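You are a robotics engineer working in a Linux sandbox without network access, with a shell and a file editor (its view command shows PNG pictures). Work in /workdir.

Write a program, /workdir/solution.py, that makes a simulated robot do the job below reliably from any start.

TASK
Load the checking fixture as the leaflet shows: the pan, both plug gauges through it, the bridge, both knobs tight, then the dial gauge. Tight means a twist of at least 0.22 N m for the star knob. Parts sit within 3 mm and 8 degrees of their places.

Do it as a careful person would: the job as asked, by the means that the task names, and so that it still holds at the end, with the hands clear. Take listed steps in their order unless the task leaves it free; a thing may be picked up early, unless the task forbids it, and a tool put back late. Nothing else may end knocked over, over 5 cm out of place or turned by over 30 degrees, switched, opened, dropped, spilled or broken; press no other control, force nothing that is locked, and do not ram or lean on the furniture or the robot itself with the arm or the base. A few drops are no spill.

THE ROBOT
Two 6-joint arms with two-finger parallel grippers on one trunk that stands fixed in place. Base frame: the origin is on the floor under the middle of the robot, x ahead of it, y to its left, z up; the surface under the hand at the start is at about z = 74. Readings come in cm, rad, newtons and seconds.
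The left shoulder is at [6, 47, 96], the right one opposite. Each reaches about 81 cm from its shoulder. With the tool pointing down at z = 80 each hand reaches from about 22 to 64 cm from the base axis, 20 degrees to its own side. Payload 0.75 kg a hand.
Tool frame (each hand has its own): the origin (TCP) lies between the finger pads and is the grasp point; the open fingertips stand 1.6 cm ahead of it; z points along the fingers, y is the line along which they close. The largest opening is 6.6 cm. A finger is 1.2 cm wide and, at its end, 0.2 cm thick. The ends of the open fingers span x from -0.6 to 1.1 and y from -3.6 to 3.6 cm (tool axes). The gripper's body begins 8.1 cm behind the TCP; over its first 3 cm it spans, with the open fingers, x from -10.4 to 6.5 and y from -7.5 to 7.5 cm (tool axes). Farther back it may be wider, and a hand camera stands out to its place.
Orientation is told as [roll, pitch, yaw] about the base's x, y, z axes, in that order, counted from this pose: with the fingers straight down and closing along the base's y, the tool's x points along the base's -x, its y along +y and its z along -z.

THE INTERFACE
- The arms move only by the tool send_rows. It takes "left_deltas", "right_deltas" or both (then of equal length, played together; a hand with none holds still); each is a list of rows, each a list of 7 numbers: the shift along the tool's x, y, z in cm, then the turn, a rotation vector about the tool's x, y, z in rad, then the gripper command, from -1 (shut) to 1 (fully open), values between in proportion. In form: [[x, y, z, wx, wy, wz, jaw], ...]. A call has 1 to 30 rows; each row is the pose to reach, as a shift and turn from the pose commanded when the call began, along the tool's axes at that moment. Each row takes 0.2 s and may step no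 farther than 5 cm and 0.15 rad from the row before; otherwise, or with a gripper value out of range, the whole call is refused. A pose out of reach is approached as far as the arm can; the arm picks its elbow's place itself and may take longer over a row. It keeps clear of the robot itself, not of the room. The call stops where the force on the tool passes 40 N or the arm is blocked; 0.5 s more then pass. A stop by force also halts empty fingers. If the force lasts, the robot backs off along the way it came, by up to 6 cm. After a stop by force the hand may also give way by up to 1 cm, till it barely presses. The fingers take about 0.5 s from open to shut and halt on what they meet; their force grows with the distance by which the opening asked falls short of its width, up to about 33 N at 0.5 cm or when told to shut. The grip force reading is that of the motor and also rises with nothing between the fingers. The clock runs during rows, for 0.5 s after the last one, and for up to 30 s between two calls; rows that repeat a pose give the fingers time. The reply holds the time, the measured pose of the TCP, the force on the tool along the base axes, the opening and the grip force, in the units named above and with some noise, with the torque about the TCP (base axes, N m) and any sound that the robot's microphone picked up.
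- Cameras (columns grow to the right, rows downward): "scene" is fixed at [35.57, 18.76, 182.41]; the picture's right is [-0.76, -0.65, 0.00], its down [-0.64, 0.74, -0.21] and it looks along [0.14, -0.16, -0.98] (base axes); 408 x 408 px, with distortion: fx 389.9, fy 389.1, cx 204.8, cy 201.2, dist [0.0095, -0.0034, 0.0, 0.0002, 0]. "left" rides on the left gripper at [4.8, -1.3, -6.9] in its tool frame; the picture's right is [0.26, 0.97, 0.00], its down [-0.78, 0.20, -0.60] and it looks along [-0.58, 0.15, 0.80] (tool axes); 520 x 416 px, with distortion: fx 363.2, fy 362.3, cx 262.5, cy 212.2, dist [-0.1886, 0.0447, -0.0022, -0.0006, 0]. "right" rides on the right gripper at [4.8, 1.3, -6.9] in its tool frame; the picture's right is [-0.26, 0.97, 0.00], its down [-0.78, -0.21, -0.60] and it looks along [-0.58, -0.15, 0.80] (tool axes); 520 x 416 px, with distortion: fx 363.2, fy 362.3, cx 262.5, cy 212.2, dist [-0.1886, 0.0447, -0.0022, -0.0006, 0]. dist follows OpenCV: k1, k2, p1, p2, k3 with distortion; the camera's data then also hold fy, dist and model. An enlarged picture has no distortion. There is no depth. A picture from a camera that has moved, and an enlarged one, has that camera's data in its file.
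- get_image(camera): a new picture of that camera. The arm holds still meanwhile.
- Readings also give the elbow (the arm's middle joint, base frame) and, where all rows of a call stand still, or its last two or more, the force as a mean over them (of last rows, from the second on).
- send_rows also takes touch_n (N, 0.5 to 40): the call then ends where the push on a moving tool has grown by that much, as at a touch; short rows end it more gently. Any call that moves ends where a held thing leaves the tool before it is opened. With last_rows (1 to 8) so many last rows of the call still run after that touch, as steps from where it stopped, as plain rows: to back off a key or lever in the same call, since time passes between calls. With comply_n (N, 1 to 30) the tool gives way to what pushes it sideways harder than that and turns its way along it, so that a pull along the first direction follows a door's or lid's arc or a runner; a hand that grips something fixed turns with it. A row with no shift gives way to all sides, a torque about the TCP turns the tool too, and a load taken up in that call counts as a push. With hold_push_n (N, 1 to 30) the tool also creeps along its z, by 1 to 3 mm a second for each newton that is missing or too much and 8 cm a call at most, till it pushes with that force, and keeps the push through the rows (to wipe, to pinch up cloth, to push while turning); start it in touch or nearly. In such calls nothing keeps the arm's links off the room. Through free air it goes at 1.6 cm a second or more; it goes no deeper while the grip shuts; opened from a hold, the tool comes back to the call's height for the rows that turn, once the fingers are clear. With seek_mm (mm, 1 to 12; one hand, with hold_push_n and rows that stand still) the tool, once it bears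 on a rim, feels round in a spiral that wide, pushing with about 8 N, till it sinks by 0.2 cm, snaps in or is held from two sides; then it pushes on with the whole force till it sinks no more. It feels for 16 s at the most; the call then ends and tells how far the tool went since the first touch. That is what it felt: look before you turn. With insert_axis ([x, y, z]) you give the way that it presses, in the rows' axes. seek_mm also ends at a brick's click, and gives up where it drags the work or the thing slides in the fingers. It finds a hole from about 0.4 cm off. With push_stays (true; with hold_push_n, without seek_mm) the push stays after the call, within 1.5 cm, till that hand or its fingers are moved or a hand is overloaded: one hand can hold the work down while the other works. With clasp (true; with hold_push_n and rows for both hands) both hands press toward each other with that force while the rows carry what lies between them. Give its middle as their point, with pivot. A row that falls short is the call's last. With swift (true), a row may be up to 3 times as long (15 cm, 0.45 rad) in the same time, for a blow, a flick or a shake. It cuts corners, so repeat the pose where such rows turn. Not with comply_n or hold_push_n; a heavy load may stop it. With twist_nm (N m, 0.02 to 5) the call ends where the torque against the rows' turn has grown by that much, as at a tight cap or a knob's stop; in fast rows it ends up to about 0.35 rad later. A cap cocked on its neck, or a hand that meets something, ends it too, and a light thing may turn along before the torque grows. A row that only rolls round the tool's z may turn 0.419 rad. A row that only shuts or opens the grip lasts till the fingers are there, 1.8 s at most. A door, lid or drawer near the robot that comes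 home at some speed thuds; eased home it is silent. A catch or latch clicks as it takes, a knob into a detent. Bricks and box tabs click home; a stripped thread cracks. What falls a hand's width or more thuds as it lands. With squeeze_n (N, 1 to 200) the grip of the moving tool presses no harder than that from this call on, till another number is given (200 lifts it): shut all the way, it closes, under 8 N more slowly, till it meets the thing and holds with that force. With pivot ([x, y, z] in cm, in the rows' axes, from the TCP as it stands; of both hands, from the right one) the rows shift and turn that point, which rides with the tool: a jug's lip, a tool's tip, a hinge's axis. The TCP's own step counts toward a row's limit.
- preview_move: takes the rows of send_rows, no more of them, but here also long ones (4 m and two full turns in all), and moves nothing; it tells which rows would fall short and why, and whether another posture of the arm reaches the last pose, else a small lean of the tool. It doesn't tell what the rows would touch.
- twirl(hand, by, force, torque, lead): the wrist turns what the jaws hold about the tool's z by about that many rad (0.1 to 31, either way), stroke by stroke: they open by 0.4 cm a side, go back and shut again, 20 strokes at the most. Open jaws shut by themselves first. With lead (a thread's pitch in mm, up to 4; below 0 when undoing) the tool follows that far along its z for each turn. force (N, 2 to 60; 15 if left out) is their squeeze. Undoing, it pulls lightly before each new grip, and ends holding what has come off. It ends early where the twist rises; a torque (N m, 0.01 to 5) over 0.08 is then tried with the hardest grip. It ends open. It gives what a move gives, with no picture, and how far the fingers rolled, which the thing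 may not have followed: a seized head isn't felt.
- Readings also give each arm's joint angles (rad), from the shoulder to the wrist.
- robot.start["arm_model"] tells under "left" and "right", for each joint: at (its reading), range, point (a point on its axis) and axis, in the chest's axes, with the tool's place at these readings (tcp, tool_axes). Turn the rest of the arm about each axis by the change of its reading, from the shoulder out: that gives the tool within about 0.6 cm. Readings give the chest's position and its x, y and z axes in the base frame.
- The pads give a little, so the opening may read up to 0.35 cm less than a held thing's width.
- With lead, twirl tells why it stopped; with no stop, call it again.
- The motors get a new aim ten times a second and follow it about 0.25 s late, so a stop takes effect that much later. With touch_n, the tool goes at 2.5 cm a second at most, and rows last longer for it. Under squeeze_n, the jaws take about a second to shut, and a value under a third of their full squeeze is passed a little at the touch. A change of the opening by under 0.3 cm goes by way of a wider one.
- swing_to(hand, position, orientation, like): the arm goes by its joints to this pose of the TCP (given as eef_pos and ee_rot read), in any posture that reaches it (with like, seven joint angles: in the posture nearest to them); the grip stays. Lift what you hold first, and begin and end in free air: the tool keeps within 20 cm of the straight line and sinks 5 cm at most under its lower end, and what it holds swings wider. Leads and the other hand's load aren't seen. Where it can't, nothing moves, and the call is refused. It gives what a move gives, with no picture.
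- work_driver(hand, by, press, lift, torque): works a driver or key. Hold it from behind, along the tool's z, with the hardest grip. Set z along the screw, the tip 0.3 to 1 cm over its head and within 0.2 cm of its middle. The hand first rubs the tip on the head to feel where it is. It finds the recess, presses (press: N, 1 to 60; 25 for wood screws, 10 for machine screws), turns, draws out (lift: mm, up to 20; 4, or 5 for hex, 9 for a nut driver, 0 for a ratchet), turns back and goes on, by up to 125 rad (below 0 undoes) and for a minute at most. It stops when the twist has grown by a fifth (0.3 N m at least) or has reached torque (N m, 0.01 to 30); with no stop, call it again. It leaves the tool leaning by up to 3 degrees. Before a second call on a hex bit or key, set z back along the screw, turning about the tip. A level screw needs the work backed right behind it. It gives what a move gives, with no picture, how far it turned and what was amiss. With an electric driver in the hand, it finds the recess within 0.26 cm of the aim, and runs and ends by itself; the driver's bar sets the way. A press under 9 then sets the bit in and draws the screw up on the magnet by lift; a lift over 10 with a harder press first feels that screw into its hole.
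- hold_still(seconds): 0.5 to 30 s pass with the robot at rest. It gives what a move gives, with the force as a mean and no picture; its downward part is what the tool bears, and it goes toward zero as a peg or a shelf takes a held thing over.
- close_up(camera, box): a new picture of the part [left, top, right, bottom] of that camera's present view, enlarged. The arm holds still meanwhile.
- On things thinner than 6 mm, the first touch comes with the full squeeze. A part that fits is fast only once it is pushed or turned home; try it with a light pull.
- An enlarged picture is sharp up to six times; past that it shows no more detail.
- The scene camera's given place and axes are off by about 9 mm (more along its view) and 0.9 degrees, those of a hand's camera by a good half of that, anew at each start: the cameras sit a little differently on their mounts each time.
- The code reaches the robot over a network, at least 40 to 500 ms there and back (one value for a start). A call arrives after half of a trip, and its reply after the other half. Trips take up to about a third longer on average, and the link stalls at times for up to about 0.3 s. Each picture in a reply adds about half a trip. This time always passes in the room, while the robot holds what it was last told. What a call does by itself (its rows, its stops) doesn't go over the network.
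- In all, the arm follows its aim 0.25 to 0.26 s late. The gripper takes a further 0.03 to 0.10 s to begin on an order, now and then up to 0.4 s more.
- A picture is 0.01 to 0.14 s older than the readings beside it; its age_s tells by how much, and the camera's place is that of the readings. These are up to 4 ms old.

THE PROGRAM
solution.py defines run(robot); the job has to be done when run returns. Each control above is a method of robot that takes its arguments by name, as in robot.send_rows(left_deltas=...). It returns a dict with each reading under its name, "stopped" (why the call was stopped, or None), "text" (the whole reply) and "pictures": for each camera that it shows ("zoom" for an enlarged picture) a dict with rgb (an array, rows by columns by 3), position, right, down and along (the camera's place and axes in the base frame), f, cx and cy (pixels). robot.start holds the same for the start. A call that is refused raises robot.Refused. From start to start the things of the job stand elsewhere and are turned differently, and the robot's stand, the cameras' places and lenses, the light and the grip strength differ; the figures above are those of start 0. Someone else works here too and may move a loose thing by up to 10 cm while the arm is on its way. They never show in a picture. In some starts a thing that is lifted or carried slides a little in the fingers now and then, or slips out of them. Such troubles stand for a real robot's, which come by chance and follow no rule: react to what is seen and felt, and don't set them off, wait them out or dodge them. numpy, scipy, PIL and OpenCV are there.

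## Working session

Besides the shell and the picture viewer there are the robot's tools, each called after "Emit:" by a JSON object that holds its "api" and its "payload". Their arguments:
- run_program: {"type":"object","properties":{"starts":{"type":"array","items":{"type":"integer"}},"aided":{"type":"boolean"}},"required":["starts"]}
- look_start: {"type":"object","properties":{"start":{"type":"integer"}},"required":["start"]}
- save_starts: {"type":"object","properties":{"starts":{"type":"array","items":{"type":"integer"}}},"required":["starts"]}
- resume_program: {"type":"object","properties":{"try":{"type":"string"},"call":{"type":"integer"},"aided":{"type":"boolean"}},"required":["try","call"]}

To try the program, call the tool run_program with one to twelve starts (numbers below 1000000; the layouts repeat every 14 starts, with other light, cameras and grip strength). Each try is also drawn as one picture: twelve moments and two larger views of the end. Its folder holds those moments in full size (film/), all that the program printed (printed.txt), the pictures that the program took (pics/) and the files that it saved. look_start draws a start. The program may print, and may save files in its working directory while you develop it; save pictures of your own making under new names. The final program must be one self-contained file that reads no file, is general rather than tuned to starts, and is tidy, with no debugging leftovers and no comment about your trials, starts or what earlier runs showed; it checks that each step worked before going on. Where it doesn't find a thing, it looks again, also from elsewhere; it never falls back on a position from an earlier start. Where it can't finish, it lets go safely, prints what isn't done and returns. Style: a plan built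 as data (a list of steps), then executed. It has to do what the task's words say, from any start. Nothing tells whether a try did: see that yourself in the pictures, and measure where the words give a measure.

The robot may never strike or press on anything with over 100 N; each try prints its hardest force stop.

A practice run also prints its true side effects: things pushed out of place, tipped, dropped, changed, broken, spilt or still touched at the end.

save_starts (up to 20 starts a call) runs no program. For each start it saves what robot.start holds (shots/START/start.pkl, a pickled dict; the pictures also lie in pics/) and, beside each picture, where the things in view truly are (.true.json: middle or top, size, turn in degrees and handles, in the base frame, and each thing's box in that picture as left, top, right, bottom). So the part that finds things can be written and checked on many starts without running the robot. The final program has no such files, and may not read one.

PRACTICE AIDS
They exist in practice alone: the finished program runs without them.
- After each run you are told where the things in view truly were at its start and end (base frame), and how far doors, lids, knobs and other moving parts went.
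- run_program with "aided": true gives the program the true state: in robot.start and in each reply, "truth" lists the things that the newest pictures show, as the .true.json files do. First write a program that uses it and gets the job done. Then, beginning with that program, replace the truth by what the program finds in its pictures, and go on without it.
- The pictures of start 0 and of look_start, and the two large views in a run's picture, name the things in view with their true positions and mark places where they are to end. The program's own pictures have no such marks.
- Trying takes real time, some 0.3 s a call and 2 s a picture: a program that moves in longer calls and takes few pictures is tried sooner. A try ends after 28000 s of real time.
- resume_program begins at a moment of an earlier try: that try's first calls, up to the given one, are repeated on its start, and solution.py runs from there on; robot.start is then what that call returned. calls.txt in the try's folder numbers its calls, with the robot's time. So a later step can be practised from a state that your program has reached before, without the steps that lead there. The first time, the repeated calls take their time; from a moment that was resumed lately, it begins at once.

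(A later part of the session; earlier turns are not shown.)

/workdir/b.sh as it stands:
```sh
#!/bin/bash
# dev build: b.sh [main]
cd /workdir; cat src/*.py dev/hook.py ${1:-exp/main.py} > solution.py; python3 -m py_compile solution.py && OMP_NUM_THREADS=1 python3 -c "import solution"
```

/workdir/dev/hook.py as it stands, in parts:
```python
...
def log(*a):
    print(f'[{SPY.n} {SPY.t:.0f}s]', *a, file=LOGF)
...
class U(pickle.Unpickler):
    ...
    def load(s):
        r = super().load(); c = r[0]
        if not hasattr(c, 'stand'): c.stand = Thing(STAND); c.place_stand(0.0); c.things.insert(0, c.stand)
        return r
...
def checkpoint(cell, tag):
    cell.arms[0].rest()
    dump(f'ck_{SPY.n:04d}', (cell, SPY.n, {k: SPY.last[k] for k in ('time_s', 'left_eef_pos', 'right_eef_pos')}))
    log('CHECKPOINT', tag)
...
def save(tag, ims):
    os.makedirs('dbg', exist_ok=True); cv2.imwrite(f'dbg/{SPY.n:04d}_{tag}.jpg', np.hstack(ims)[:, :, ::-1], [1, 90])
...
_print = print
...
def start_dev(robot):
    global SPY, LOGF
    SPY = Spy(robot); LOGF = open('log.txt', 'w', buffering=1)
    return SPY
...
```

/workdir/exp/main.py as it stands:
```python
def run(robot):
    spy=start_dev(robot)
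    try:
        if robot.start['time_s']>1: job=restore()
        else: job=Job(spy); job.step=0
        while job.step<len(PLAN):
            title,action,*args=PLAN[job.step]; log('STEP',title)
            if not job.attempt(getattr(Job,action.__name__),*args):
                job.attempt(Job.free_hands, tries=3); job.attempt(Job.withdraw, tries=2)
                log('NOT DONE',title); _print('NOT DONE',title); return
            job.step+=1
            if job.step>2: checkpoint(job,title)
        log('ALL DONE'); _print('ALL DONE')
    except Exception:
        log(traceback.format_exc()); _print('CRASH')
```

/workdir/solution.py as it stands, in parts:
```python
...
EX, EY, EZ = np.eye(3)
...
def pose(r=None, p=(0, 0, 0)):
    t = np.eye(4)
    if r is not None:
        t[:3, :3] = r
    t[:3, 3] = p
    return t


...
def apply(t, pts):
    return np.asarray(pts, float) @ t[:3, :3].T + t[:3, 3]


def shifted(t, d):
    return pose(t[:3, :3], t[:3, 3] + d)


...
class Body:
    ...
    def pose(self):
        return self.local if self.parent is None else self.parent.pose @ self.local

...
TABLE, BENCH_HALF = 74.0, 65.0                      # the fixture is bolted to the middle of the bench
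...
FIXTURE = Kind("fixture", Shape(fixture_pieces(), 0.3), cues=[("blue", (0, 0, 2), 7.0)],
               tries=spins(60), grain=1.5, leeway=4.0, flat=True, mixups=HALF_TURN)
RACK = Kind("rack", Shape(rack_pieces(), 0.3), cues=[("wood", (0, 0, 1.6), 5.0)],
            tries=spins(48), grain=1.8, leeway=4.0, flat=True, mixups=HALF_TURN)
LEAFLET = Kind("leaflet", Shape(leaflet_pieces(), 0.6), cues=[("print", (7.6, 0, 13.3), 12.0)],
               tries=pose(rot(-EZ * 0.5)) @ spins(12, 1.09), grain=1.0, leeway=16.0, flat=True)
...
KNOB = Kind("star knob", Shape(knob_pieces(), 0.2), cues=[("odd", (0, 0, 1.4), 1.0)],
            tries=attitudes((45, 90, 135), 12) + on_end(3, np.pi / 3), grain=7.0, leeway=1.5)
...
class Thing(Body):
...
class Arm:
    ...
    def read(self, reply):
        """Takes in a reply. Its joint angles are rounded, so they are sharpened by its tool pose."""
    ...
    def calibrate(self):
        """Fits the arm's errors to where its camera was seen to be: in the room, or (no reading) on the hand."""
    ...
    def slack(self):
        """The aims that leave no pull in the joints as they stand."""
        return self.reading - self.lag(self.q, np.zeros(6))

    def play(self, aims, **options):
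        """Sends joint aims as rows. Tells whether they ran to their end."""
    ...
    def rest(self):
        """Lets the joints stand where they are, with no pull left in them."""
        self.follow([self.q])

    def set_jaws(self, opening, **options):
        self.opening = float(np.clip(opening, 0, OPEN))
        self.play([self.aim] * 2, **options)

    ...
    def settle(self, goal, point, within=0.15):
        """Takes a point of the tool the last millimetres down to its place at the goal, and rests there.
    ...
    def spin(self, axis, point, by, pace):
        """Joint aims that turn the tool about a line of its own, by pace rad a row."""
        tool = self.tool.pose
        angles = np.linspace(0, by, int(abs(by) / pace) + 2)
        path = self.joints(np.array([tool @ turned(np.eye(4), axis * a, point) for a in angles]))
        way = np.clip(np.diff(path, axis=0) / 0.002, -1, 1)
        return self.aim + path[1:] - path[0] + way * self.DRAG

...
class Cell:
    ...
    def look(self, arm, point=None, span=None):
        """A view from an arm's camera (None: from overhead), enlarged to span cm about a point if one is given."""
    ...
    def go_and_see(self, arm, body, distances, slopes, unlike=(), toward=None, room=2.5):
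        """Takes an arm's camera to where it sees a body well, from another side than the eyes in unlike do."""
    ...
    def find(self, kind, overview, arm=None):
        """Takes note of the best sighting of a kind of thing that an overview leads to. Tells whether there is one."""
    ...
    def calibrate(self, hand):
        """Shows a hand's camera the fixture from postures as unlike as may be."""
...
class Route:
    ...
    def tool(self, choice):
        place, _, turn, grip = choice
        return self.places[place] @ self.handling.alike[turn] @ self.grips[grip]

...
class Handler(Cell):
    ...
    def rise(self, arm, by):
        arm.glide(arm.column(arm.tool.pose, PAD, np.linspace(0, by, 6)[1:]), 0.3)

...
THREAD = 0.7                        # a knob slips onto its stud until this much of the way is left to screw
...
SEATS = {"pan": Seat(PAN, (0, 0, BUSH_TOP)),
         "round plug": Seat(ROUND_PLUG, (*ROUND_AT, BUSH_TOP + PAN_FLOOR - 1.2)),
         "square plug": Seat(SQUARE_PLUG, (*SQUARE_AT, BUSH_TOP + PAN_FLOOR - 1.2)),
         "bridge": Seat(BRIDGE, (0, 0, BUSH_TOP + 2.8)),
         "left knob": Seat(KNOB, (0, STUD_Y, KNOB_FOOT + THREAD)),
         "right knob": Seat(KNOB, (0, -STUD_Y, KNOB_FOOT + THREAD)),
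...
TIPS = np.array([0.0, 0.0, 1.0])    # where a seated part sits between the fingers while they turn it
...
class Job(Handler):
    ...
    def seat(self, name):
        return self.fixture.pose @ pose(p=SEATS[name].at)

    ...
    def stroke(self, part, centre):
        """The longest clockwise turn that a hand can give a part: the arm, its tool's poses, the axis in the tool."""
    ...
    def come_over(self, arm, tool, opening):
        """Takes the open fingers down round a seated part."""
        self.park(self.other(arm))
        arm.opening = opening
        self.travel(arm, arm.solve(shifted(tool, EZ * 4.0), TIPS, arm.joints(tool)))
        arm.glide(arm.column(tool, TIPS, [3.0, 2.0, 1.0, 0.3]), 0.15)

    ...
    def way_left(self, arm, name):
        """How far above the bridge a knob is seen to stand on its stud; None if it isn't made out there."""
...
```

```bash
cd /workdir && cat > /tmp/m2.py <<'EOF'
import sys,glob,cv2,numpy as np,os
d=sys.argv[1]; want=[int(x) for x in sys.argv[2:]]
calls=[int(l.split()[0]) for l in open(d+'/calls.txt') if 'close_up' in l]
pics=sorted(glob.glob(d+'/pics/*_zoom.png'),key=lambda p:int(os.path.basename(p).split('_')[0]))
m=dict(zip(calls,pics)); ims=[]
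for c in want:
    im=cv2.imread(m[c]); im=(255*(im/255.)**.7).astype(np.uint8); im=cv2.resize(im[80:360,90:430],(680,560),interpolation=cv2.INTER_CUBIC); cv2.putText(im,str(c),(5,20),0,.6,(0,255,255),2); ims.append(im)
cv2.imwrite('/tmp/m.png',np.vstack([np.hstack(ims[i:i+2]) for i in range(0,len(ims),2)]))
EOF
python3 /tmp/m2.py runs/042_start7013 878 881 825 828; awk '{d=$2-p; p=$2; if($1>360&&$1<480) printf "%s:%.1f%s ", $1,d, ($4=="close_up"?"P":($4=="swing_to"?"SW":""))}' runs/042_start7013/calls.txt | fold -w 220
```

```text
361:1.1 362:0.2P 363:0.4P 364:4.8 365:5.6 366:1.1 367:1.1 368:0.2P 369:0.3P 370:0.3P 371:2.7 372:2.1 373:1.1 374:0.2P 375:0.4P 376:0.3P 377:1.9 378:1.1 379:1.1 380:1.1 381:1.1 382:1.1 383:1.1 384:1.1 385:1.1 386:1.1 387:
1.1 388:1.1 389:1.1 390:1.1 391:1.1 392:1.3 393:2.3 394:0.2P 395:0.3P 396:0.4P 397:6.2 398:5.8 399:2.9 400:1.1 401:1.1 402:1.1 403:1.3 404:1.3 405:3.7 406:1.1 407:1.3 408:3.5 409:1.1 410:1.1 411:1.8 412:1.2 413:3.7 414:1
.1 415:1.3 416:3.5 417:2.9 418:1.1 419:1.1 420:1.5 421:3.9 422:1.1 423:1.3 424:3.5 425:1.3 426:1.1 427:1.9 428:3.7 429:1.1 430:1.3 431:3.5 432:1.1 433:1.1 434:1.1 435:1.1 436:1.1 437:1.1 438:1.1 439:1.1 440:1.1 441:1.1 4
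42:1.1 443:1.1 444:1.1 445:1.3 446:2.6 447:1.1 448:1.5 449:1.0SW 450:1.7 451:1.1 452:2.9 453:1.1 454:1.3 455:3.9 456:1.1 457:1.3 458:3.5 459:3.1 460:1.1 461:1.1 462:1.8 463:3.7 464:1.1 465:1.3 466:3.5 467:1.1 468:1.2 469
:1.3 470:2.4 471:1.1 472:1.3 473:2.3 474:2.6 475:1.1 476:0.2P 477:3.3 478:1.1 479:0.2P 
```

View /tmp/m.png

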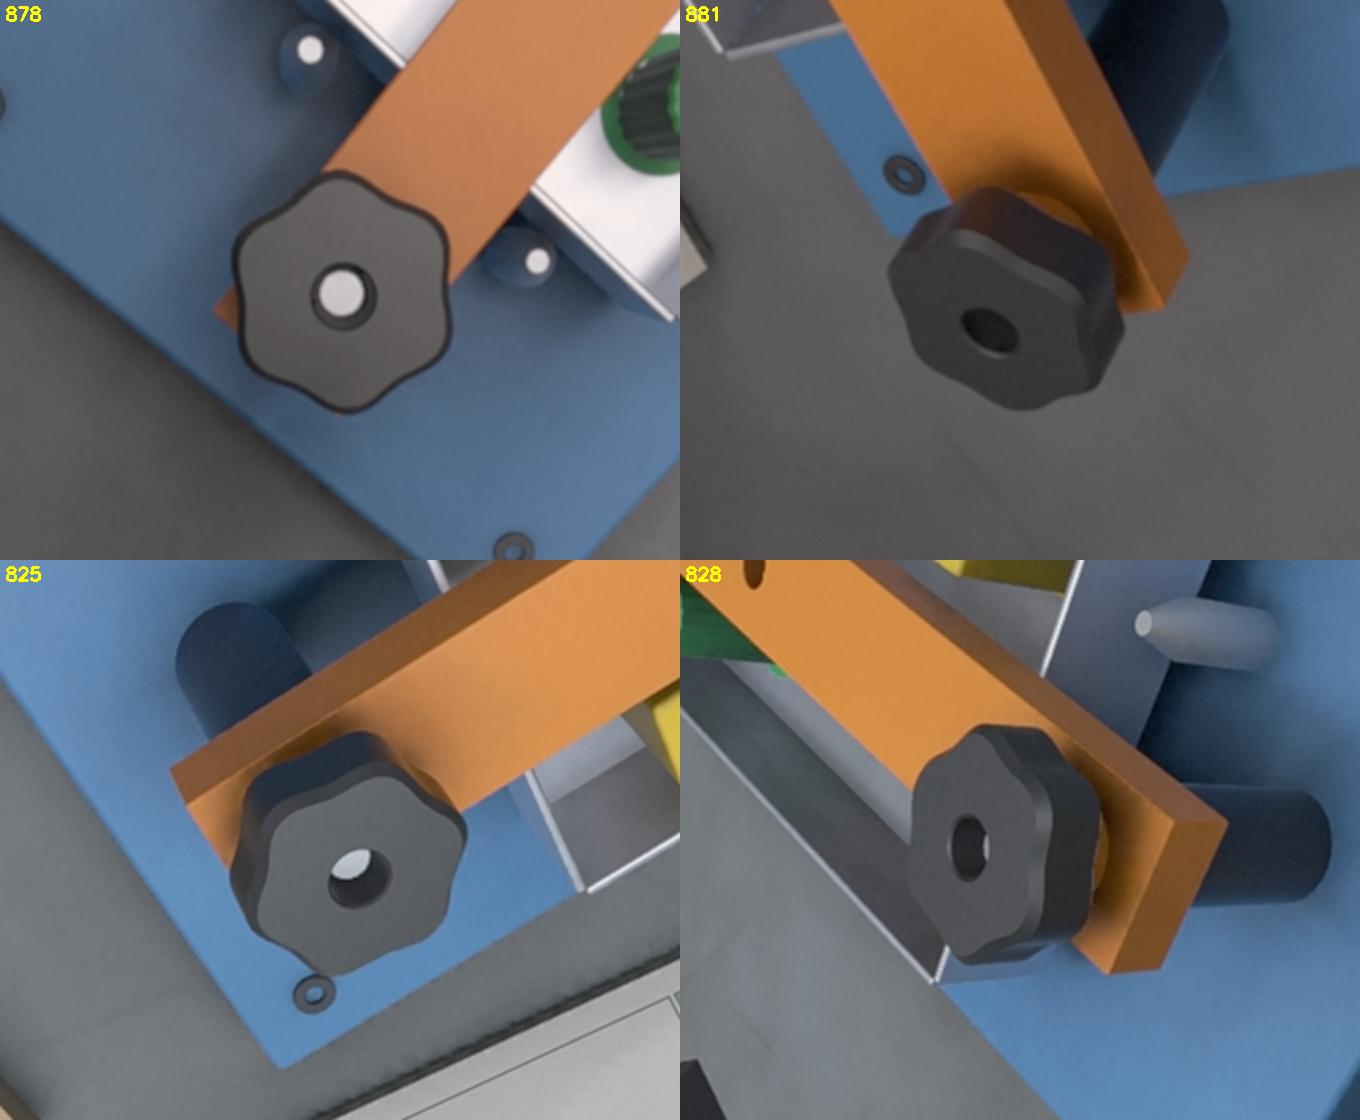

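Emit:
{"api": "save_starts", "payload": {"starts": [7013]}}

```text
shots/7013: start.pkl, pics/000_scene.true.json, pics/000_right.true.json, pics/000_left.true.json
```

```bash
cd /workdir && cp solution.py final_v2.py && cat > exp/probe2.py <<'EOF'
def run(robot):
    spy=start_dev(robot)
    try:
        spy.start=pickle.load(open('/workdir/shots/7013/start.pkl','rb'))
        job=Job(spy)
        r=spy.hold_still(seconds=0.5)
        for a in job.arms: a.read(r); a.aim,a.aim_known=a.slack(),False
        r=spy.get_image(camera='scene'); log(r['truth'])
        job.fixture=Thing(FIXTURE,pose(p=(57,4,TABLE))); job.things=[job.stand,job.fixture]
        for n,s in SEATS.items():
            job.seated[n]=Thing(s.kind,shifted(job.seat(n),-EZ*THREAD*(s.kind is KNOB))); job.things.append(job.seated[n])
        ov=job.look(None)
        for k in (LEAFLET,RACK): job.find(k,ov)
        job.calibrate('left')
        checkpoint(job,'cal')
        for name in ('left knob',):
            down=shifted(job.seat(name),-EZ*THREAD)
            arm,tools,axis=job.stroke(job.seated[name],down[:3,3]+EZ*1.45)
            job.way_left(arm,name)
            eyes=[]
            for _ in range(2):
                if job.go_and_see(arm,job.seated[name],(18,24,30),(8,14,20),eyes):
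                    v=job.look(arm,down[:3,3],6.0); eyes.append(v.eye); save('side',[v.rgb])
            for rep in range(2):
                job.come_over(arm,tools[rep*6],5.6); arm.settle(tools[rep*6],TIPS,0.2)
                q0=arm.q[5]; out=[]
                def state():
                    t=arm.twist; r=spy.get_image(camera=arm.name)
                    ks=[t for t in r['truth'] if 'knob' in t['name']]
                    k=min(ks,key=lambda t:np.linalg.norm(np.array(t['centre'])-down[:3,3])) if ks else {}
                    log(f"roll {np.degrees(arm.q[5]-q0):.0f} twist {t:.2f} w {arm.width} z {apply(arm.tool.pose,TIPS)[2]-down[2,3]:.2f}",{a:b for a,b in k.items() if a!='box'})
                state(); arm.set_jaws(0.0)
                for aim in arm.spin(axis,TIPS,0.6,0.06):
                    arm.play([aim]); state()
                arm.rest(); arm.set_jaws(5.6); job.rise(arm,5.0)
    except Exception:
        log(traceback.format_exc()); _print('CRASH')
EOF
./b.sh exp/probe2.py
```

```text
(no output)
```

Emit:
{"api": "resume_program", "payload": {"try": "042_start7013", "call": 1015, "aided": true}}

```text
start 7013: the program ran to its end; ended at 1958 s after 130 calls; force stops 0; side effects: none; picture: runs/044_start7013/film.png
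truly, at the start (base frame, cm): cover pan middle [43.8, 27.4, 75.4], turned 112.0 degrees; round plug gauge middle [47.2, 8.8, 76.2], turned 146.0 degrees; square plug gauge middle [41.5, -5.4, 76.2], turned 8.0 degrees; clamp bridge middle [64.3, 39.9, 74.6], turned 59.0 degrees; dial gauge middle [58.4, -35.0, 76.1], turned -117.0 degrees; star knob middle [59.7, -24.0, 76.6], turned -73.0 degrees; star knob middle [68.7, -32.8, 75.0], turned -87.0 degrees
truly, at the end (base frame, cm): cover pan middle [57.1, 4.0, 78.6], turned -90.0 degrees; round plug gauge middle [54.2, 8.5, 78.4], turned -165.0 degrees; square plug gauge middle [59.8, -0.5, 78.4], turned 1.0 degrees; clamp bridge middle [57.0, 4.0, 80.6], turned -90.0 degrees; dial gauge middle [57.0, 3.9, 80.4], turned -90.0 degrees; star knob middle [57.0, 14.6, 82.3], turned 136.0 degrees; star knob middle [57.0, -6.6, 82.2], turned 141.0 degrees; leaflet middle [78.9, -3.2, 87.3], turned -98.0 degrees
```

```bash
cd /workdir && cp final_v2.py solution.py; cut -c1-260 runs/044_start7013/log.txt; ls runs/044_start7013/dbg; ls runs | tail -3; ls runs/043*
```

```text
[2 1756s] [{'name': 'cover pan', 'centre': [57.0, 4.0, 78.6], 'size': [15.0, 10.0, 2.8], 'yaw': -90.0, 'tilt': 0, 'foot_top_z': [77.2, 80.1]}, {'name': 'round plug gauge', 'centre': [54.2, 8.5, 78.4], 'size': [1.8, 1.8, 4.4], 'yaw': -165.0, 'tilt': 0, 'foot_to
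[4 1756s] find leaflet leafle [79.73 -4.18 87.3 ] tilt 0.0
[5 1756s] find rack rack [ 58.47 -25.64  76.8 ] tilt 0.0
[9 1766s] sight failed left
[20 1795s] sight failed left
[23 1802s] sight failed left
[30 1821s] sight failed left
[33 1827s] sight failed left
[36 1835s] sight failed left
[45 1851s] sight failed left
[52 1869s] calibrated left base [ 0.05 -0.13 -0.01] [ 0.08 -0.01 -0.64] off [ 0.03  0.24 -0.12 -2.88  2.09 -4.18] mount [-0.27  0.22  0.7 ] [0.37 0.44 0.41] chi [5.0, 1.0, 2.0, 7.0, -1.0, 3.0, -1.0, 3.0, -1.0, 6.0, -1.0]
[53 1871s] CHECKPOINT cal
[53 1871s] stroke left 300 [0. 0. 1.] lean [6. 6. 6.]
[59 1881s] way_left left knob 0.013676903898254933 reckoned -2.886579864025407e-15
[73 1911s] settle 6 [ 0.33 -0.48  1.88]
[74 1911s] roll 0 twist 0.01 w 5.61 z 1.64 {'name': 'star knob', 'centre': [57.0, 14.6, 82.3], 'size': [3.4, 3.4, 2.0], 'yaw': -166.0, 'tilt': 0, 'foot_top_z': [81.3, 83.3]}
[77 1914s] roll -2 twist 0.38 w 3.21 z 1.64 {'name': 'star knob', 'centre': [57.0, 14.6, 82.3], 'size': [3.4, 3.4, 2.0], 'yaw': -166.0, 'tilt': 0, 'foot_top_z': [81.3, 83.3]}
[79 1915s] roll -5 twist 0.38 w 3.21 z 1.65 {'name': 'star knob', 'centre': [57.0, 14.6, 82.3], 'size': [3.4, 3.4, 2.0], 'yaw': -169.0, 'tilt': 0, 'foot_top_z': [81.3, 83.3]}
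[81 1916s] roll -8 twist 0.40 w 3.21 z 1.65 {'name': 'star knob', 'centre': [57.0, 14.6, 82.3], 'size': [3.4, 3.4, 2.0], 'yaw': -171.0, 'tilt': 0, 'foot_top_z': [81.3, 83.3]}
[83 1917s] roll -11 twist 0.40 w 3.21 z 1.66 {'name': 'star knob', 'centre': [57.0, 14.6, 82.3], 'size': [3.4, 3.4, 2.0], 'yaw': -174.0, 'tilt': 0, 'foot_top_z': [81.3, 83.3]}
[85 1918s] roll -14 twist 0.43 w 3.21 z 1.66 {'name': 'star knob', 'centre': [57.0, 14.6, 82.3], 'size': [3.4, 3.4, 2.0], 'yaw': -177.0, 'tilt': 0, 'foot_top_z': [81.3, 83.3]}
[87 1920s] roll -17 twist 0.42 w 3.21 z 1.66 {'name': 'star knob', 'centre': [57.0, 14.6, 82.3], 'size': [3.4, 3.4, 2.0], 'yaw': -180.0, 'tilt': 0, 'foot_top_z': [81.3, 83.3]}
[89 1921s] roll -20 twist 0.47 w 3.21 z 1.66 {'name': 'star knob', 'centre': [57.0, 14.6, 82.3], 'size': [3.4, 3.4, 2.0], 'yaw': 177.0, 'tilt': 0, 'foot_top_z': [81.3, 83.3]}
[91 1922s] roll -23 twist 0.43 w 3.21 z 1.67 {'name': 'star knob', 'centre': [57.0, 14.6, 82.3], 'size': [3.4, 3.4, 2.0], 'yaw': 174.0, 'tilt': 0, 'foot_top_z': [81.3, 83.3]}
[93 1923s] roll -26 twist 0.43 w 3.21 z 1.67 {'name': 'star knob', 'centre': [57.0, 14.6, 82.3], 'size': [3.4, 3.4, 2.0], 'yaw': 171.0, 'tilt': 0, 'foot_top_z': [81.3, 83.3]}
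[95 1924s] roll -29 twist 0.44 w 3.23 z 1.67 {'name': 'star knob', 'centre': [57.0, 14.6, 82.3], 'size': [3.4, 3.4, 2.0], 'yaw': 169.0, 'tilt': 0, 'foot_top_z': [81.3, 83.3]}
[97 1926s] roll -33 twist 0.47 w 3.23 z 1.67 {'name': 'star knob', 'centre': [57.0, 14.6, 82.3], 'size': [3.4, 3.4, 2.0], 'yaw': 166.0, 'tilt': 0, 'foot_top_z': [81.3, 83.3]}
[103 1937s] settle 1 [-1.37 -0.58  1.91]
[104 1937s] roll 0 twist -0.02 w 5.63 z 1.64 {'name': 'star knob', 'centre': [57.0, 14.6, 82.3], 'size': [3.4, 3.4, 2.0], 'yaw': 165.0, 'tilt': 0, 'foot_top_z': [81.3, 83.3]}
[107 1940s] roll -1 twist 0.40 w 3.23 z 1.68 {'name': 'star knob', 'centre': [57.0, 14.6, 82.3], 'size': [3.4, 3.4, 2.0], 'yaw': 165.0, 'tilt': 0, 'foot_top_z': [81.3, 83.3]}
[109 1942s] roll -4 twist 0.45 w 3.23 z 1.68 {'name': 'star knob', 'centre': [57.0, 14.6, 82.3], 'size': [3.4, 3.4, 2.0], 'yaw': 162.0, 'tilt': 0, 'foot_top_z': [81.3, 83.3]}
[111 1943s] roll -8 twist 0.48 w 3.23 z 1.68 {'name': 'star knob', 'centre': [57.0, 14.6, 82.3], 'size': [3.4, 3.4, 2.0], 'yaw': 159.0, 'tilt': 0, 'foot_top_z': [81.3, 83.3]}
[113 1944s] roll -11 twist 0.45 w 3.23 z 1.69 {'name': 'star knob', 'centre': [57.0, 14.6, 82.3], 'size': [3.4, 3.4, 2.0], 'yaw': 156.0, 'tilt': 0, 'foot_top_z': [81.3, 83.3]}
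[115 1945s] roll -14 twist 0.47 w 3.23 z 1.69 {'name': 'star knob', 'centre': [57.0, 14.6, 82.3], 'size': [3.4, 3.4, 2.0], 'yaw': 153.0, 'tilt': 0, 'foot_top_z': [81.3, 83.3]}
[117 1946s] roll -17 twist 0.48 w 3.23 z 1.69 {'name': 'star knob', 'centre': [57.0, 14.6, 82.3], 'size': [3.4, 3.4, 2.0], 'yaw': 151.0, 'tilt': 0, 'foot_top_z': [81.3, 83.3]}
[119 1948s] roll -20 twist 0.49 w 3.23 z 1.68 {'name': 'star knob', 'centre': [57.0, 14.6, 82.3], 'size': [3.4, 3.4, 2.0], 'yaw': 148.0, 'tilt': 0, 'foot_top_z': [81.3, 83.3]}
[121 1949s] roll -23 twist 0.55 w 3.23 z 1.68 {'name': 'star knob', 'centre': [57.0, 14.6, 82.3], 'size': [3.4, 3.4, 2.0], 'yaw': 145.0, 'tilt': 0, 'foot_top_z': [81.3, 83.3]}
[123 1950s] roll -26 twist 0.48 w 3.23 z 1.66 {'name': 'star knob', 'centre': [57.0, 14.6, 82.3], 'size': [3.4, 3.4, 2.0], 'yaw': 142.0, 'tilt': 0, 'foot_top_z': [81.3, 83.3]}
[125 1951s] roll -29 twist 0.48 w 3.23 z 1.69 {'name': 'star knob', 'centre': [57.0, 14.6, 82.3], 'size': [3.4, 3.4, 2.0], 'yaw': 139.0, 'tilt': 0, 'foot_top_z': [81.3, 83.3]}
[127 1952s] roll -32 twist 0.51 w 3.23 z 1.69 {'name': 'star knob', 'centre': [57.0, 14.6, 82.3], 'size': [3.4, 3.4, 2.0], 'yaw': 136.0, 'tilt': 0, 'foot_top_z': [81.3, 83.3]}
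0059_wayleft.jpg
0059_wayleft.pkl
0062_side.jpg
0065_side.jpg
ck_0053.pkl
042_start7022
042_start7023
044_start7013ls: cannot access 'runs/043*': No such file or directory
```

```bash
cd /workdir && head -1 runs/044_start7013/log.txt | sed 's/}, {/\n/g'; grep -h PROBE runs/038_*/log.txt | cut -c1-220; python3 -c "
import cv2,numpy as np
a=[cv2.resize((255*(cv2.imread('runs/044_start7013/dbg/00%d_side.jpg'%n)/255.)**.7).astype('uint8'),None,fx=1.4,fy=1.4,interpolation=cv2.INTER_CUBIC) for n in (62,65)]
h=min(x.shape[0] for x in a)
cv2.imwrite('/tmp/m.png',np.hstack([x[:h] for x in a]))"
```

```text
[2 1756s] [{'name': 'cover pan', 'centre': [57.0, 4.0, 78.6], 'size': [15.0, 10.0, 2.8], 'yaw': -90.0, 'tilt': 0, 'foot_top_z': [77.2, 80.1]
'name': 'round plug gauge', 'centre': [54.2, 8.5, 78.4], 'size': [1.8, 1.8, 4.4], 'yaw': -165.0, 'tilt': 0, 'foot_top_z': [76.2, 80.7]
'name': 'square plug gauge', 'centre': [59.8, -0.5, 78.4], 'size': [1.7, 1.7, 4.4], 'yaw': 1.0, 'tilt': 0, 'foot_top_z': [76.2, 80.6]
'name': 'clamp bridge', 'centre': [57.0, 4.0, 80.6], 'size': [24.4, 2.6, 1.2], 'yaw': -90.0, 'tilt': 0, 'foot_top_z': [80.0, 81.3]
'name': 'dial gauge', 'centre': [57.0, 3.9, 80.4], 'size': [4.2, 4.2, 6.0], 'yaw': -90.0, 'tilt': 0, 'foot_top_z': [77.4, 83.4]
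'name': 'star knob', 'centre': [57.0, 14.6, 82.3], 'size': [3.4, 3.4, 2.0], 'yaw': -166.0, 'tilt': 0, 'foot_top_z': [81.3, 83.3]
'name': 'star knob', 'centre': [57.0, -6.6, 82.2], 'size': [3.4, 3.4, 2.0], 'yaw': 141.0, 'tilt': 0, 'foot_top_z': [81.2, 83.2]}]
[951 1498s] PROBE right knob 0.47 0/2/163 2/18/163 5/25/163 9/8/163 13/11/163 17/8/163 21/6/163 26/17/163 29/34/163 34/35/163 40/33/163 46/26/163
[984 1533s] PROBE left knob 0.0 0/-2/32 -2/27/32 -5/19/32 -9/12/32 -11/25/32 -14/33/32 -17/50/31 -20/48/29 -23/50/26 -27/39/23 -29/45/20 -32/49/18
[1048 1959s] PROBE right knob 0.41 0/2/-77 2/23/-77 4/37/-77 7/39/-77 11/34/-77 14/23/-77 19/2/-77 22/14/-77 25/23/-77 29/32/-77 34/44/-78 38/19/-78
[1083 2006s] PROBE left knob 0.0 0/4/136 -1/46/135 -5/47/132 -8/43/128 -11/36/125 -14/32/122 -18/33/119 -20/45/118 -24/33/118 -27/34/117 -30/37/117 -33/41/116
[859 1490s] PROBE right knob 0.0 0/0/178 1/61/178 4/58/178 7/53/178 11/51/178 12/89/177 17/49/177 20/52/177 23/59/177 27/42/176 28/88/176 31/34/176
[891 1530s] PROBE left knob 0.0 0/-4/62 -1/37/62 -4/46/60 -7/48/57 -10/43/55 -14/47/52 -17/46/49 -20/46/46 -23/52/43 -26/53/40 -29/55/37 -32/57/34
[932 1764s] PROBE right knob 0.0 0/3/157 2/11/157 5/24/157 8/39/157 10/56/157 13/63/157 17/59/157 20/49/157 24/31/157 26/65/157 30/42/157 33/42/157
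[965 1809s] PROBE left knob 0.34 0/3/123 -1/25/123 -4/40/122 -7/37/122 -10/32/122 -14/5/121 -18/10/121 -21/17/121 -24/30/121 -27/34/121 -31/34/121 -35/42/120
[943 1558s] PROBE right knob 0.47 0/-2/161 1/30/161 4/44/161 8/40/161 11/36/161 16/18/161 20/17/161 24/17/161 29/23/161 33/36/161 38/44/160 43/51/160
[975 1591s] PROBE left knob 0.0 0/-4/87 -1/38/87 -5/33/86 -8/33/85 -11/48/84 -14/46/82 -17/44/79 -20/49/76 -23/45/73 -26/53/71 -29/49/67 -32/53/65
[1002 1686s] PROBE right knob 0.41 0/0/-49 2/24/-49 4/29/-49 7/36/-50 10/43/-50 15/25/-50 18/21/-50 22/15/-50 26/23/-50 30/26/-50 34/41/-50 38/47/-50
[1033 1722s] PROBE left knob 0.0 0/-4/144 -1/41/143 -4/47/140 -8/48/137 -11/47/134 -14/50/132 -17/53/129 -20/47/126 -23/48/124 -26/45/123 -30/43/122 -33/35/122
```

View /tmp/m.png

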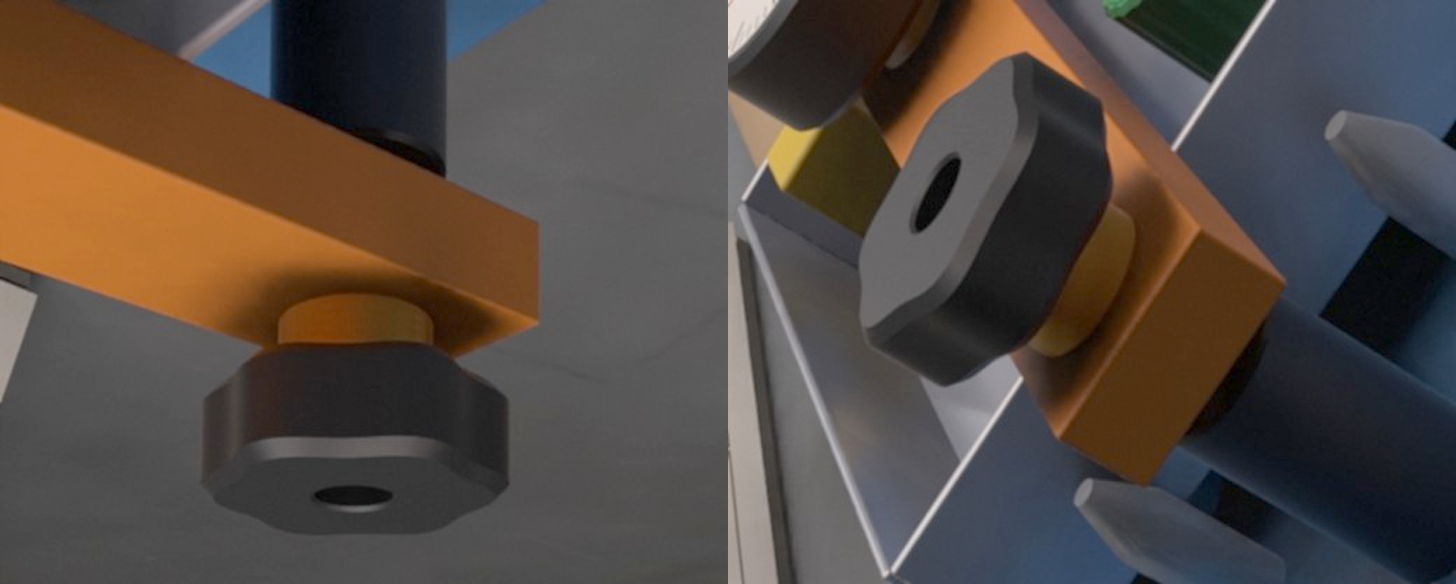

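```bash
cd /workdir && md5sum solution.py && awk '{d=$2-p; p=$2; if($1>340&&$1<860) printf "%s:%.1f%s ", $1,d, ($4=="close_up"?"P":($4=="swing_to"?"SW":""))}' runs/042_start7021/calls.txt | fold -w 220
```

```text
0832328be811ae362a52b5af069acfa3  solution.py
341:2.9 342:6.4 343:1.0 344:1.3 345:0.1P 346:0.2P 347:0.3P 348:2.7 349:2.0 350:1.1 351:0.1P 352:0.2P 353:0.3P 354:1.5 355:1.1 356:1.0 357:1.1 358:1.1 359:1.0 360:1.1 361:1.0 362:1.1 363:1.0 364:1.1 365:1.0 366:1.0 367:1.
1 368:1.0 369:1.2 370:1.1 371:1.2 372:2.0 373:0.2P 374:0.2P 375:0.2P 376:8.7 377:3.1 378:1.1 379:0.1P 380:3.7 381:1.0 382:0.3P 383:8.6 384:1.6 385:1.1 386:0.1P 387:2.3 388:2.2 389:1.0 390:1.1 391:1.2 392:2.5 393:1.0 394:
0.2P 395:0.2P 396:4.4 397:1.0 398:0.3P 399:0.3P 400:2.2 401:1.8 402:1.0 403:1.1 404:1.2 405:1.1 406:1.0 407:1.1 408:1.1 409:1.2 410:2.2 411:8.0 412:6.3 413:1.0 414:0.1P 415:3.3 416:1.0 417:0.1P 418:5.5 419:1.6 420:1.1 42
1:0.1P 422:2.1 423:2.3 424:1.0 425:1.1 426:1.1 427:1.3 428:2.3 429:1.0 430:0.1P 431:0.3P 432:4.3 433:5.3 434:1.0 435:1.1 436:0.1P 437:0.2P 438:0.3P 439:2.4 440:2.0 441:1.2 442:0.1P 443:0.3P 444:0.2P 445:1.7 446:1.0 447:1
.1 448:1.0 449:1.1 450:1.0 451:1.1 452:1.0 453:1.0 454:1.1 455:1.1 456:1.0 457:1.1 458:1.0 459:1.0 460:1.1 461:1.0 462:1.0 463:1.1 464:1.0 465:1.1 466:1.0 467:1.0 468:1.3 469:2.3 470:0.1P 471:0.2P 472:0.3P 473:5.9 474:5.
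9 475:2.8 476:1.1 477:1.2 478:1.1 479:3.6 480:1.0 481:1.3 482:3.4 483:1.0 484:1.3 485:1.0 486:3.7 487:1.0 488:1.3 489:3.4 490:1.0 491:1.4 492:3.7 493:1.0 494:1.2 495:3.5 496:1.0 497:1.3 498:3.6 499:1.1 500:1.2 501:3.4 50
2:1.1 503:1.0 504:1.3 505:3.6 506:1.1 507:1.2 508:3.5 509:1.0 510:1.0 511:1.3 512:3.7 513:1.1 514:1.2 515:3.5 516:1.0 517:1.0 518:1.1 519:1.0 520:1.3 521:2.9 522:1.0 523:1.3 524:2.2 525:2.1 526:1.1 527:0.1P 528:4.3 529:1
.1 530:0.1P 531:6.0 532:1.1 533:0.1P 534:4.6 535:1.1 536:0.1P 537:9.8 538:2.0 539:1.8 540:1.1 541:0.1P 542:2.2 543:2.0 544:1.1 545:1.8 546:2.4 547:1.0 548:0.2P 549:0.2P 550:7.8 551:1.6 552:6.7 553:1.1 554:1.1 555:0.1P 55
6:0.3P 557:0.2P 558:4.5 559:2.0 560:1.1 561:0.2P 562:0.2P 563:0.3P 564:1.6 565:1.1 566:1.1 567:1.0 568:1.1 569:1.0 570:1.0 571:1.1 572:1.0 573:1.2 574:1.0 575:1.0 576:1.1 577:1.0 578:1.1 579:1.0 580:1.6 581:2.1 582:0.1P 
583:0.2P 584:0.3P 585:2.5 586:1.1 587:0.1P 588:6.3 589:1.0 590:0.1P 591:4.3P 592:0.3P 593:4.6P 594:1.6P 595:1.9P 596:0.6P 597:0.7P 598:0.8P 599:0.8P 600:6.1 601:5.1 602:0.1P 603:0.4P 604:4.7P 605:1.5P 606:1.4P 607:0.7P 6
08:0.8P 609:0.8P 610:0.9P 611:0.8P 612:0.2P 613:4.1P 614:4.3P 615:1.0P 616:1.1P 617:0.8P 618:0.2P 619:3.8P 620:2.1P 621:1.4P 622:0.7P 623:0.8P 624:0.8P 625:1.2P 626:0.2P 627:0.7P 628:0.7P 629:0.8P 630:1.0P 631:0.9P 632:0
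.2P 633:4.8P 634:0.8P 635:0.8P 636:0.7P 637:0.8P 638:0.2P 639:0.2P 640:1.6P 641:1.1P 642:0.3P 643:0.8P 644:0.7P 645:0.2P 646:0.7P 647:0.7P 648:0.8P 649:0.3P 650:5.1 651:1.0 652:0.1P 653:0.3P 654:4.8P 655:1.6P 656:1.1P 65
7:1.2P 658:3.7 659:1.0 660:0.1P 661:0.4P 662:4.0P 663:2.1P 664:1.1P 665:0.8P 666:1.0P 667:0.8P 668:0.9P 669:3.5 670:1.0 671:0.1P 672:0.3P 673:0.7P 674:3.2 675:1.1 676:0.2P 677:0.2P 678:0.8P 679:0.9P 680:1.1P 681:1.0P 682
:0.9P 683:2.8 684:1.0 685:0.2P 686:0.2P 687:0.9P 688:0.7P 689:0.8P 690:3.2 691:1.0 692:0.2P 693:0.3P 694:0.8P 695:0.5P 696:0.7P 697:4.3 698:1.1 699:0.1P 700:0.3P 701:1.0P 702:3.4 703:1.0 704:0.2P 705:0.2P 706:3.5 707:1.2
 708:0.1P 709:2.8 710:1.0 711:0.3P 712:0.2P 713:2.8 714:1.1 715:0.1P 716:0.3P 717:0.8P 718:3.5 719:1.0 720:0.2P 721:3.0 722:1.0 723:0.1P 724:2.4 725:1.0 726:0.2P 727:0.2P 728:3.7 729:1.1 730:0.1P 731:4.5 732:1.0 733:0.2P
 734:6.0 735:1.1 736:0.1P 737:12.3 738:1.5 739:1.8 740:1.0 741:0.2P 742:2.6 743:2.1 744:1.0 745:1.8 746:2.5 747:1.0 748:0.2P 749:0.2P 750:8.9 751:1.0 752:0.1P 753:0.3P 754:2.4 755:2.1 756:1.0 757:1.0 758:1.1 759:1.0 760:
1.1 761:1.0 762:1.2 763:1.2 764:2.5 765:2.4 766:1.0 767:0.2P 768:3.6 769:1.1 770:0.1P 771:7.6 772:1.9 773:1.0 774:0.2P 775:2.6 776:2.0 777:1.1 778:1.2 779:2.2 780:1.1 781:0.1P 782:0.4P 783:7.2 784:0.9 785:4.0 786:1.1 787
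:1.0 788:0.2P 789:0.2P 790:0.2P 791:3.2 792:1.0 793:0.1P 794:0.3P 795:0.2P 796:1.8 797:1.0 798:1.0 799:1.1 800:1.0 801:1.1 802:1.0 803:1.1 804:1.0 805:1.0 806:1.1 807:1.0 808:1.1 809:1.0 810:2.0 811:2.3 812:0.1P 813:0.3P
 814:0.2P 815:5.8 816:3.5 817:2.9 818:1.1 819:1.2 820:1.1 821:3.6 822:1.0 823:1.7 824:3.4 825:1.1 826:1.2 827:1.1 828:3.6 829:1.1 830:1.6 831:3.5 832:1.0 833:1.3 834:3.6 835:1.1 836:1.6 837:3.5 838:1.0 839:1.8 840:3.6 84
1:1.1 842:1.2 843:3.5 844:1.0 845:1.3 846:3.6 847:1.0 848:1.7 849:3.5 850:1.0 851:1.1 852:1.2 853:3.6 854:1.1 855:2.0 856:3.5 857:1.0 858:1.0 859:1.1 
```

View /workdir/runs/042_start7021/film.png

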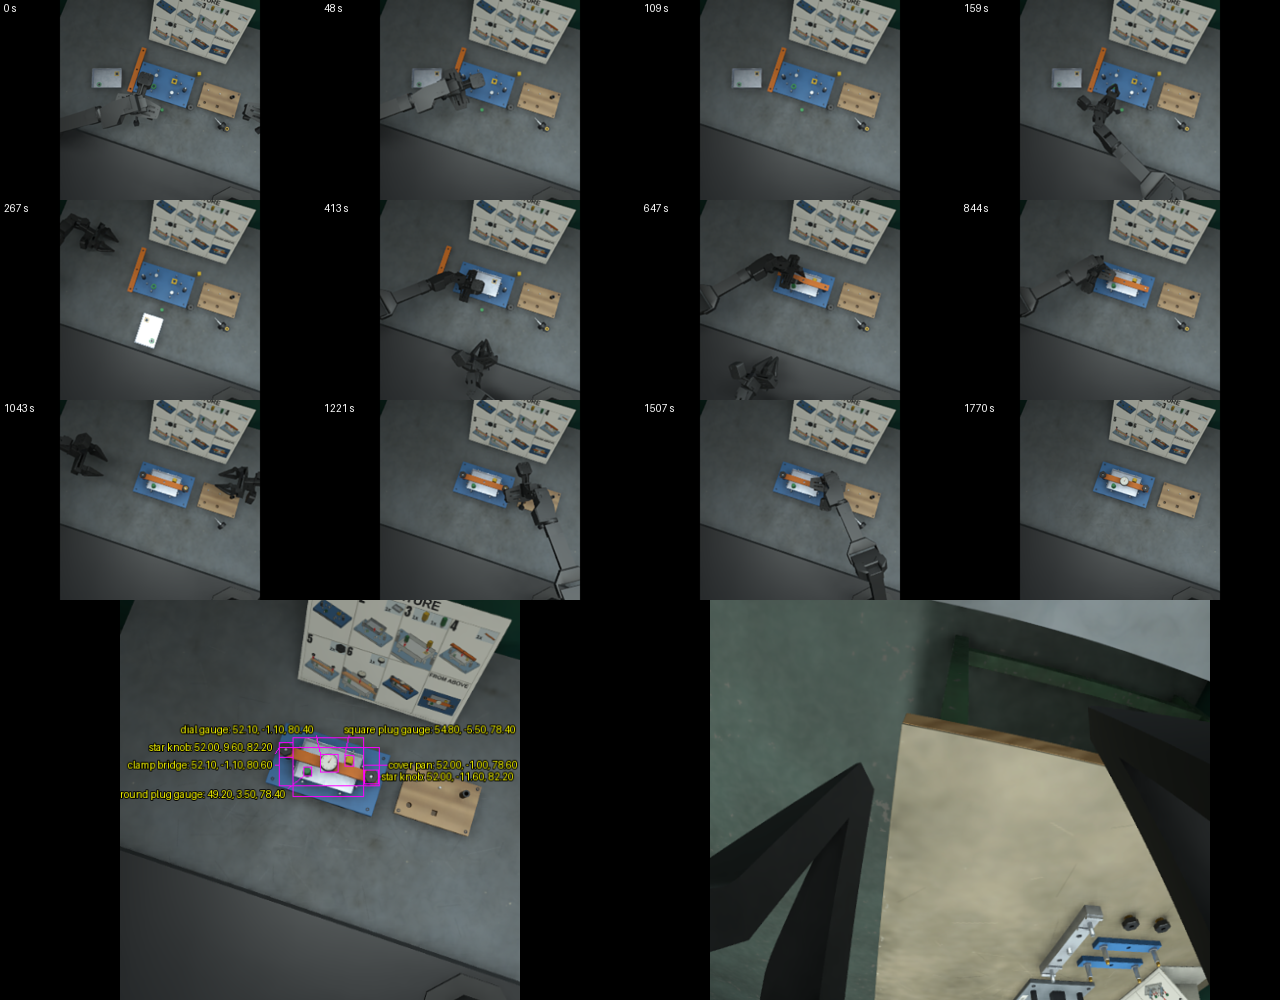

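```bash
cd /workdir && python3 /tmp/m.py runs/042_start7021 548 561 562 582 584 587 590 733 736 741 748 770
```

```text
320 320
```

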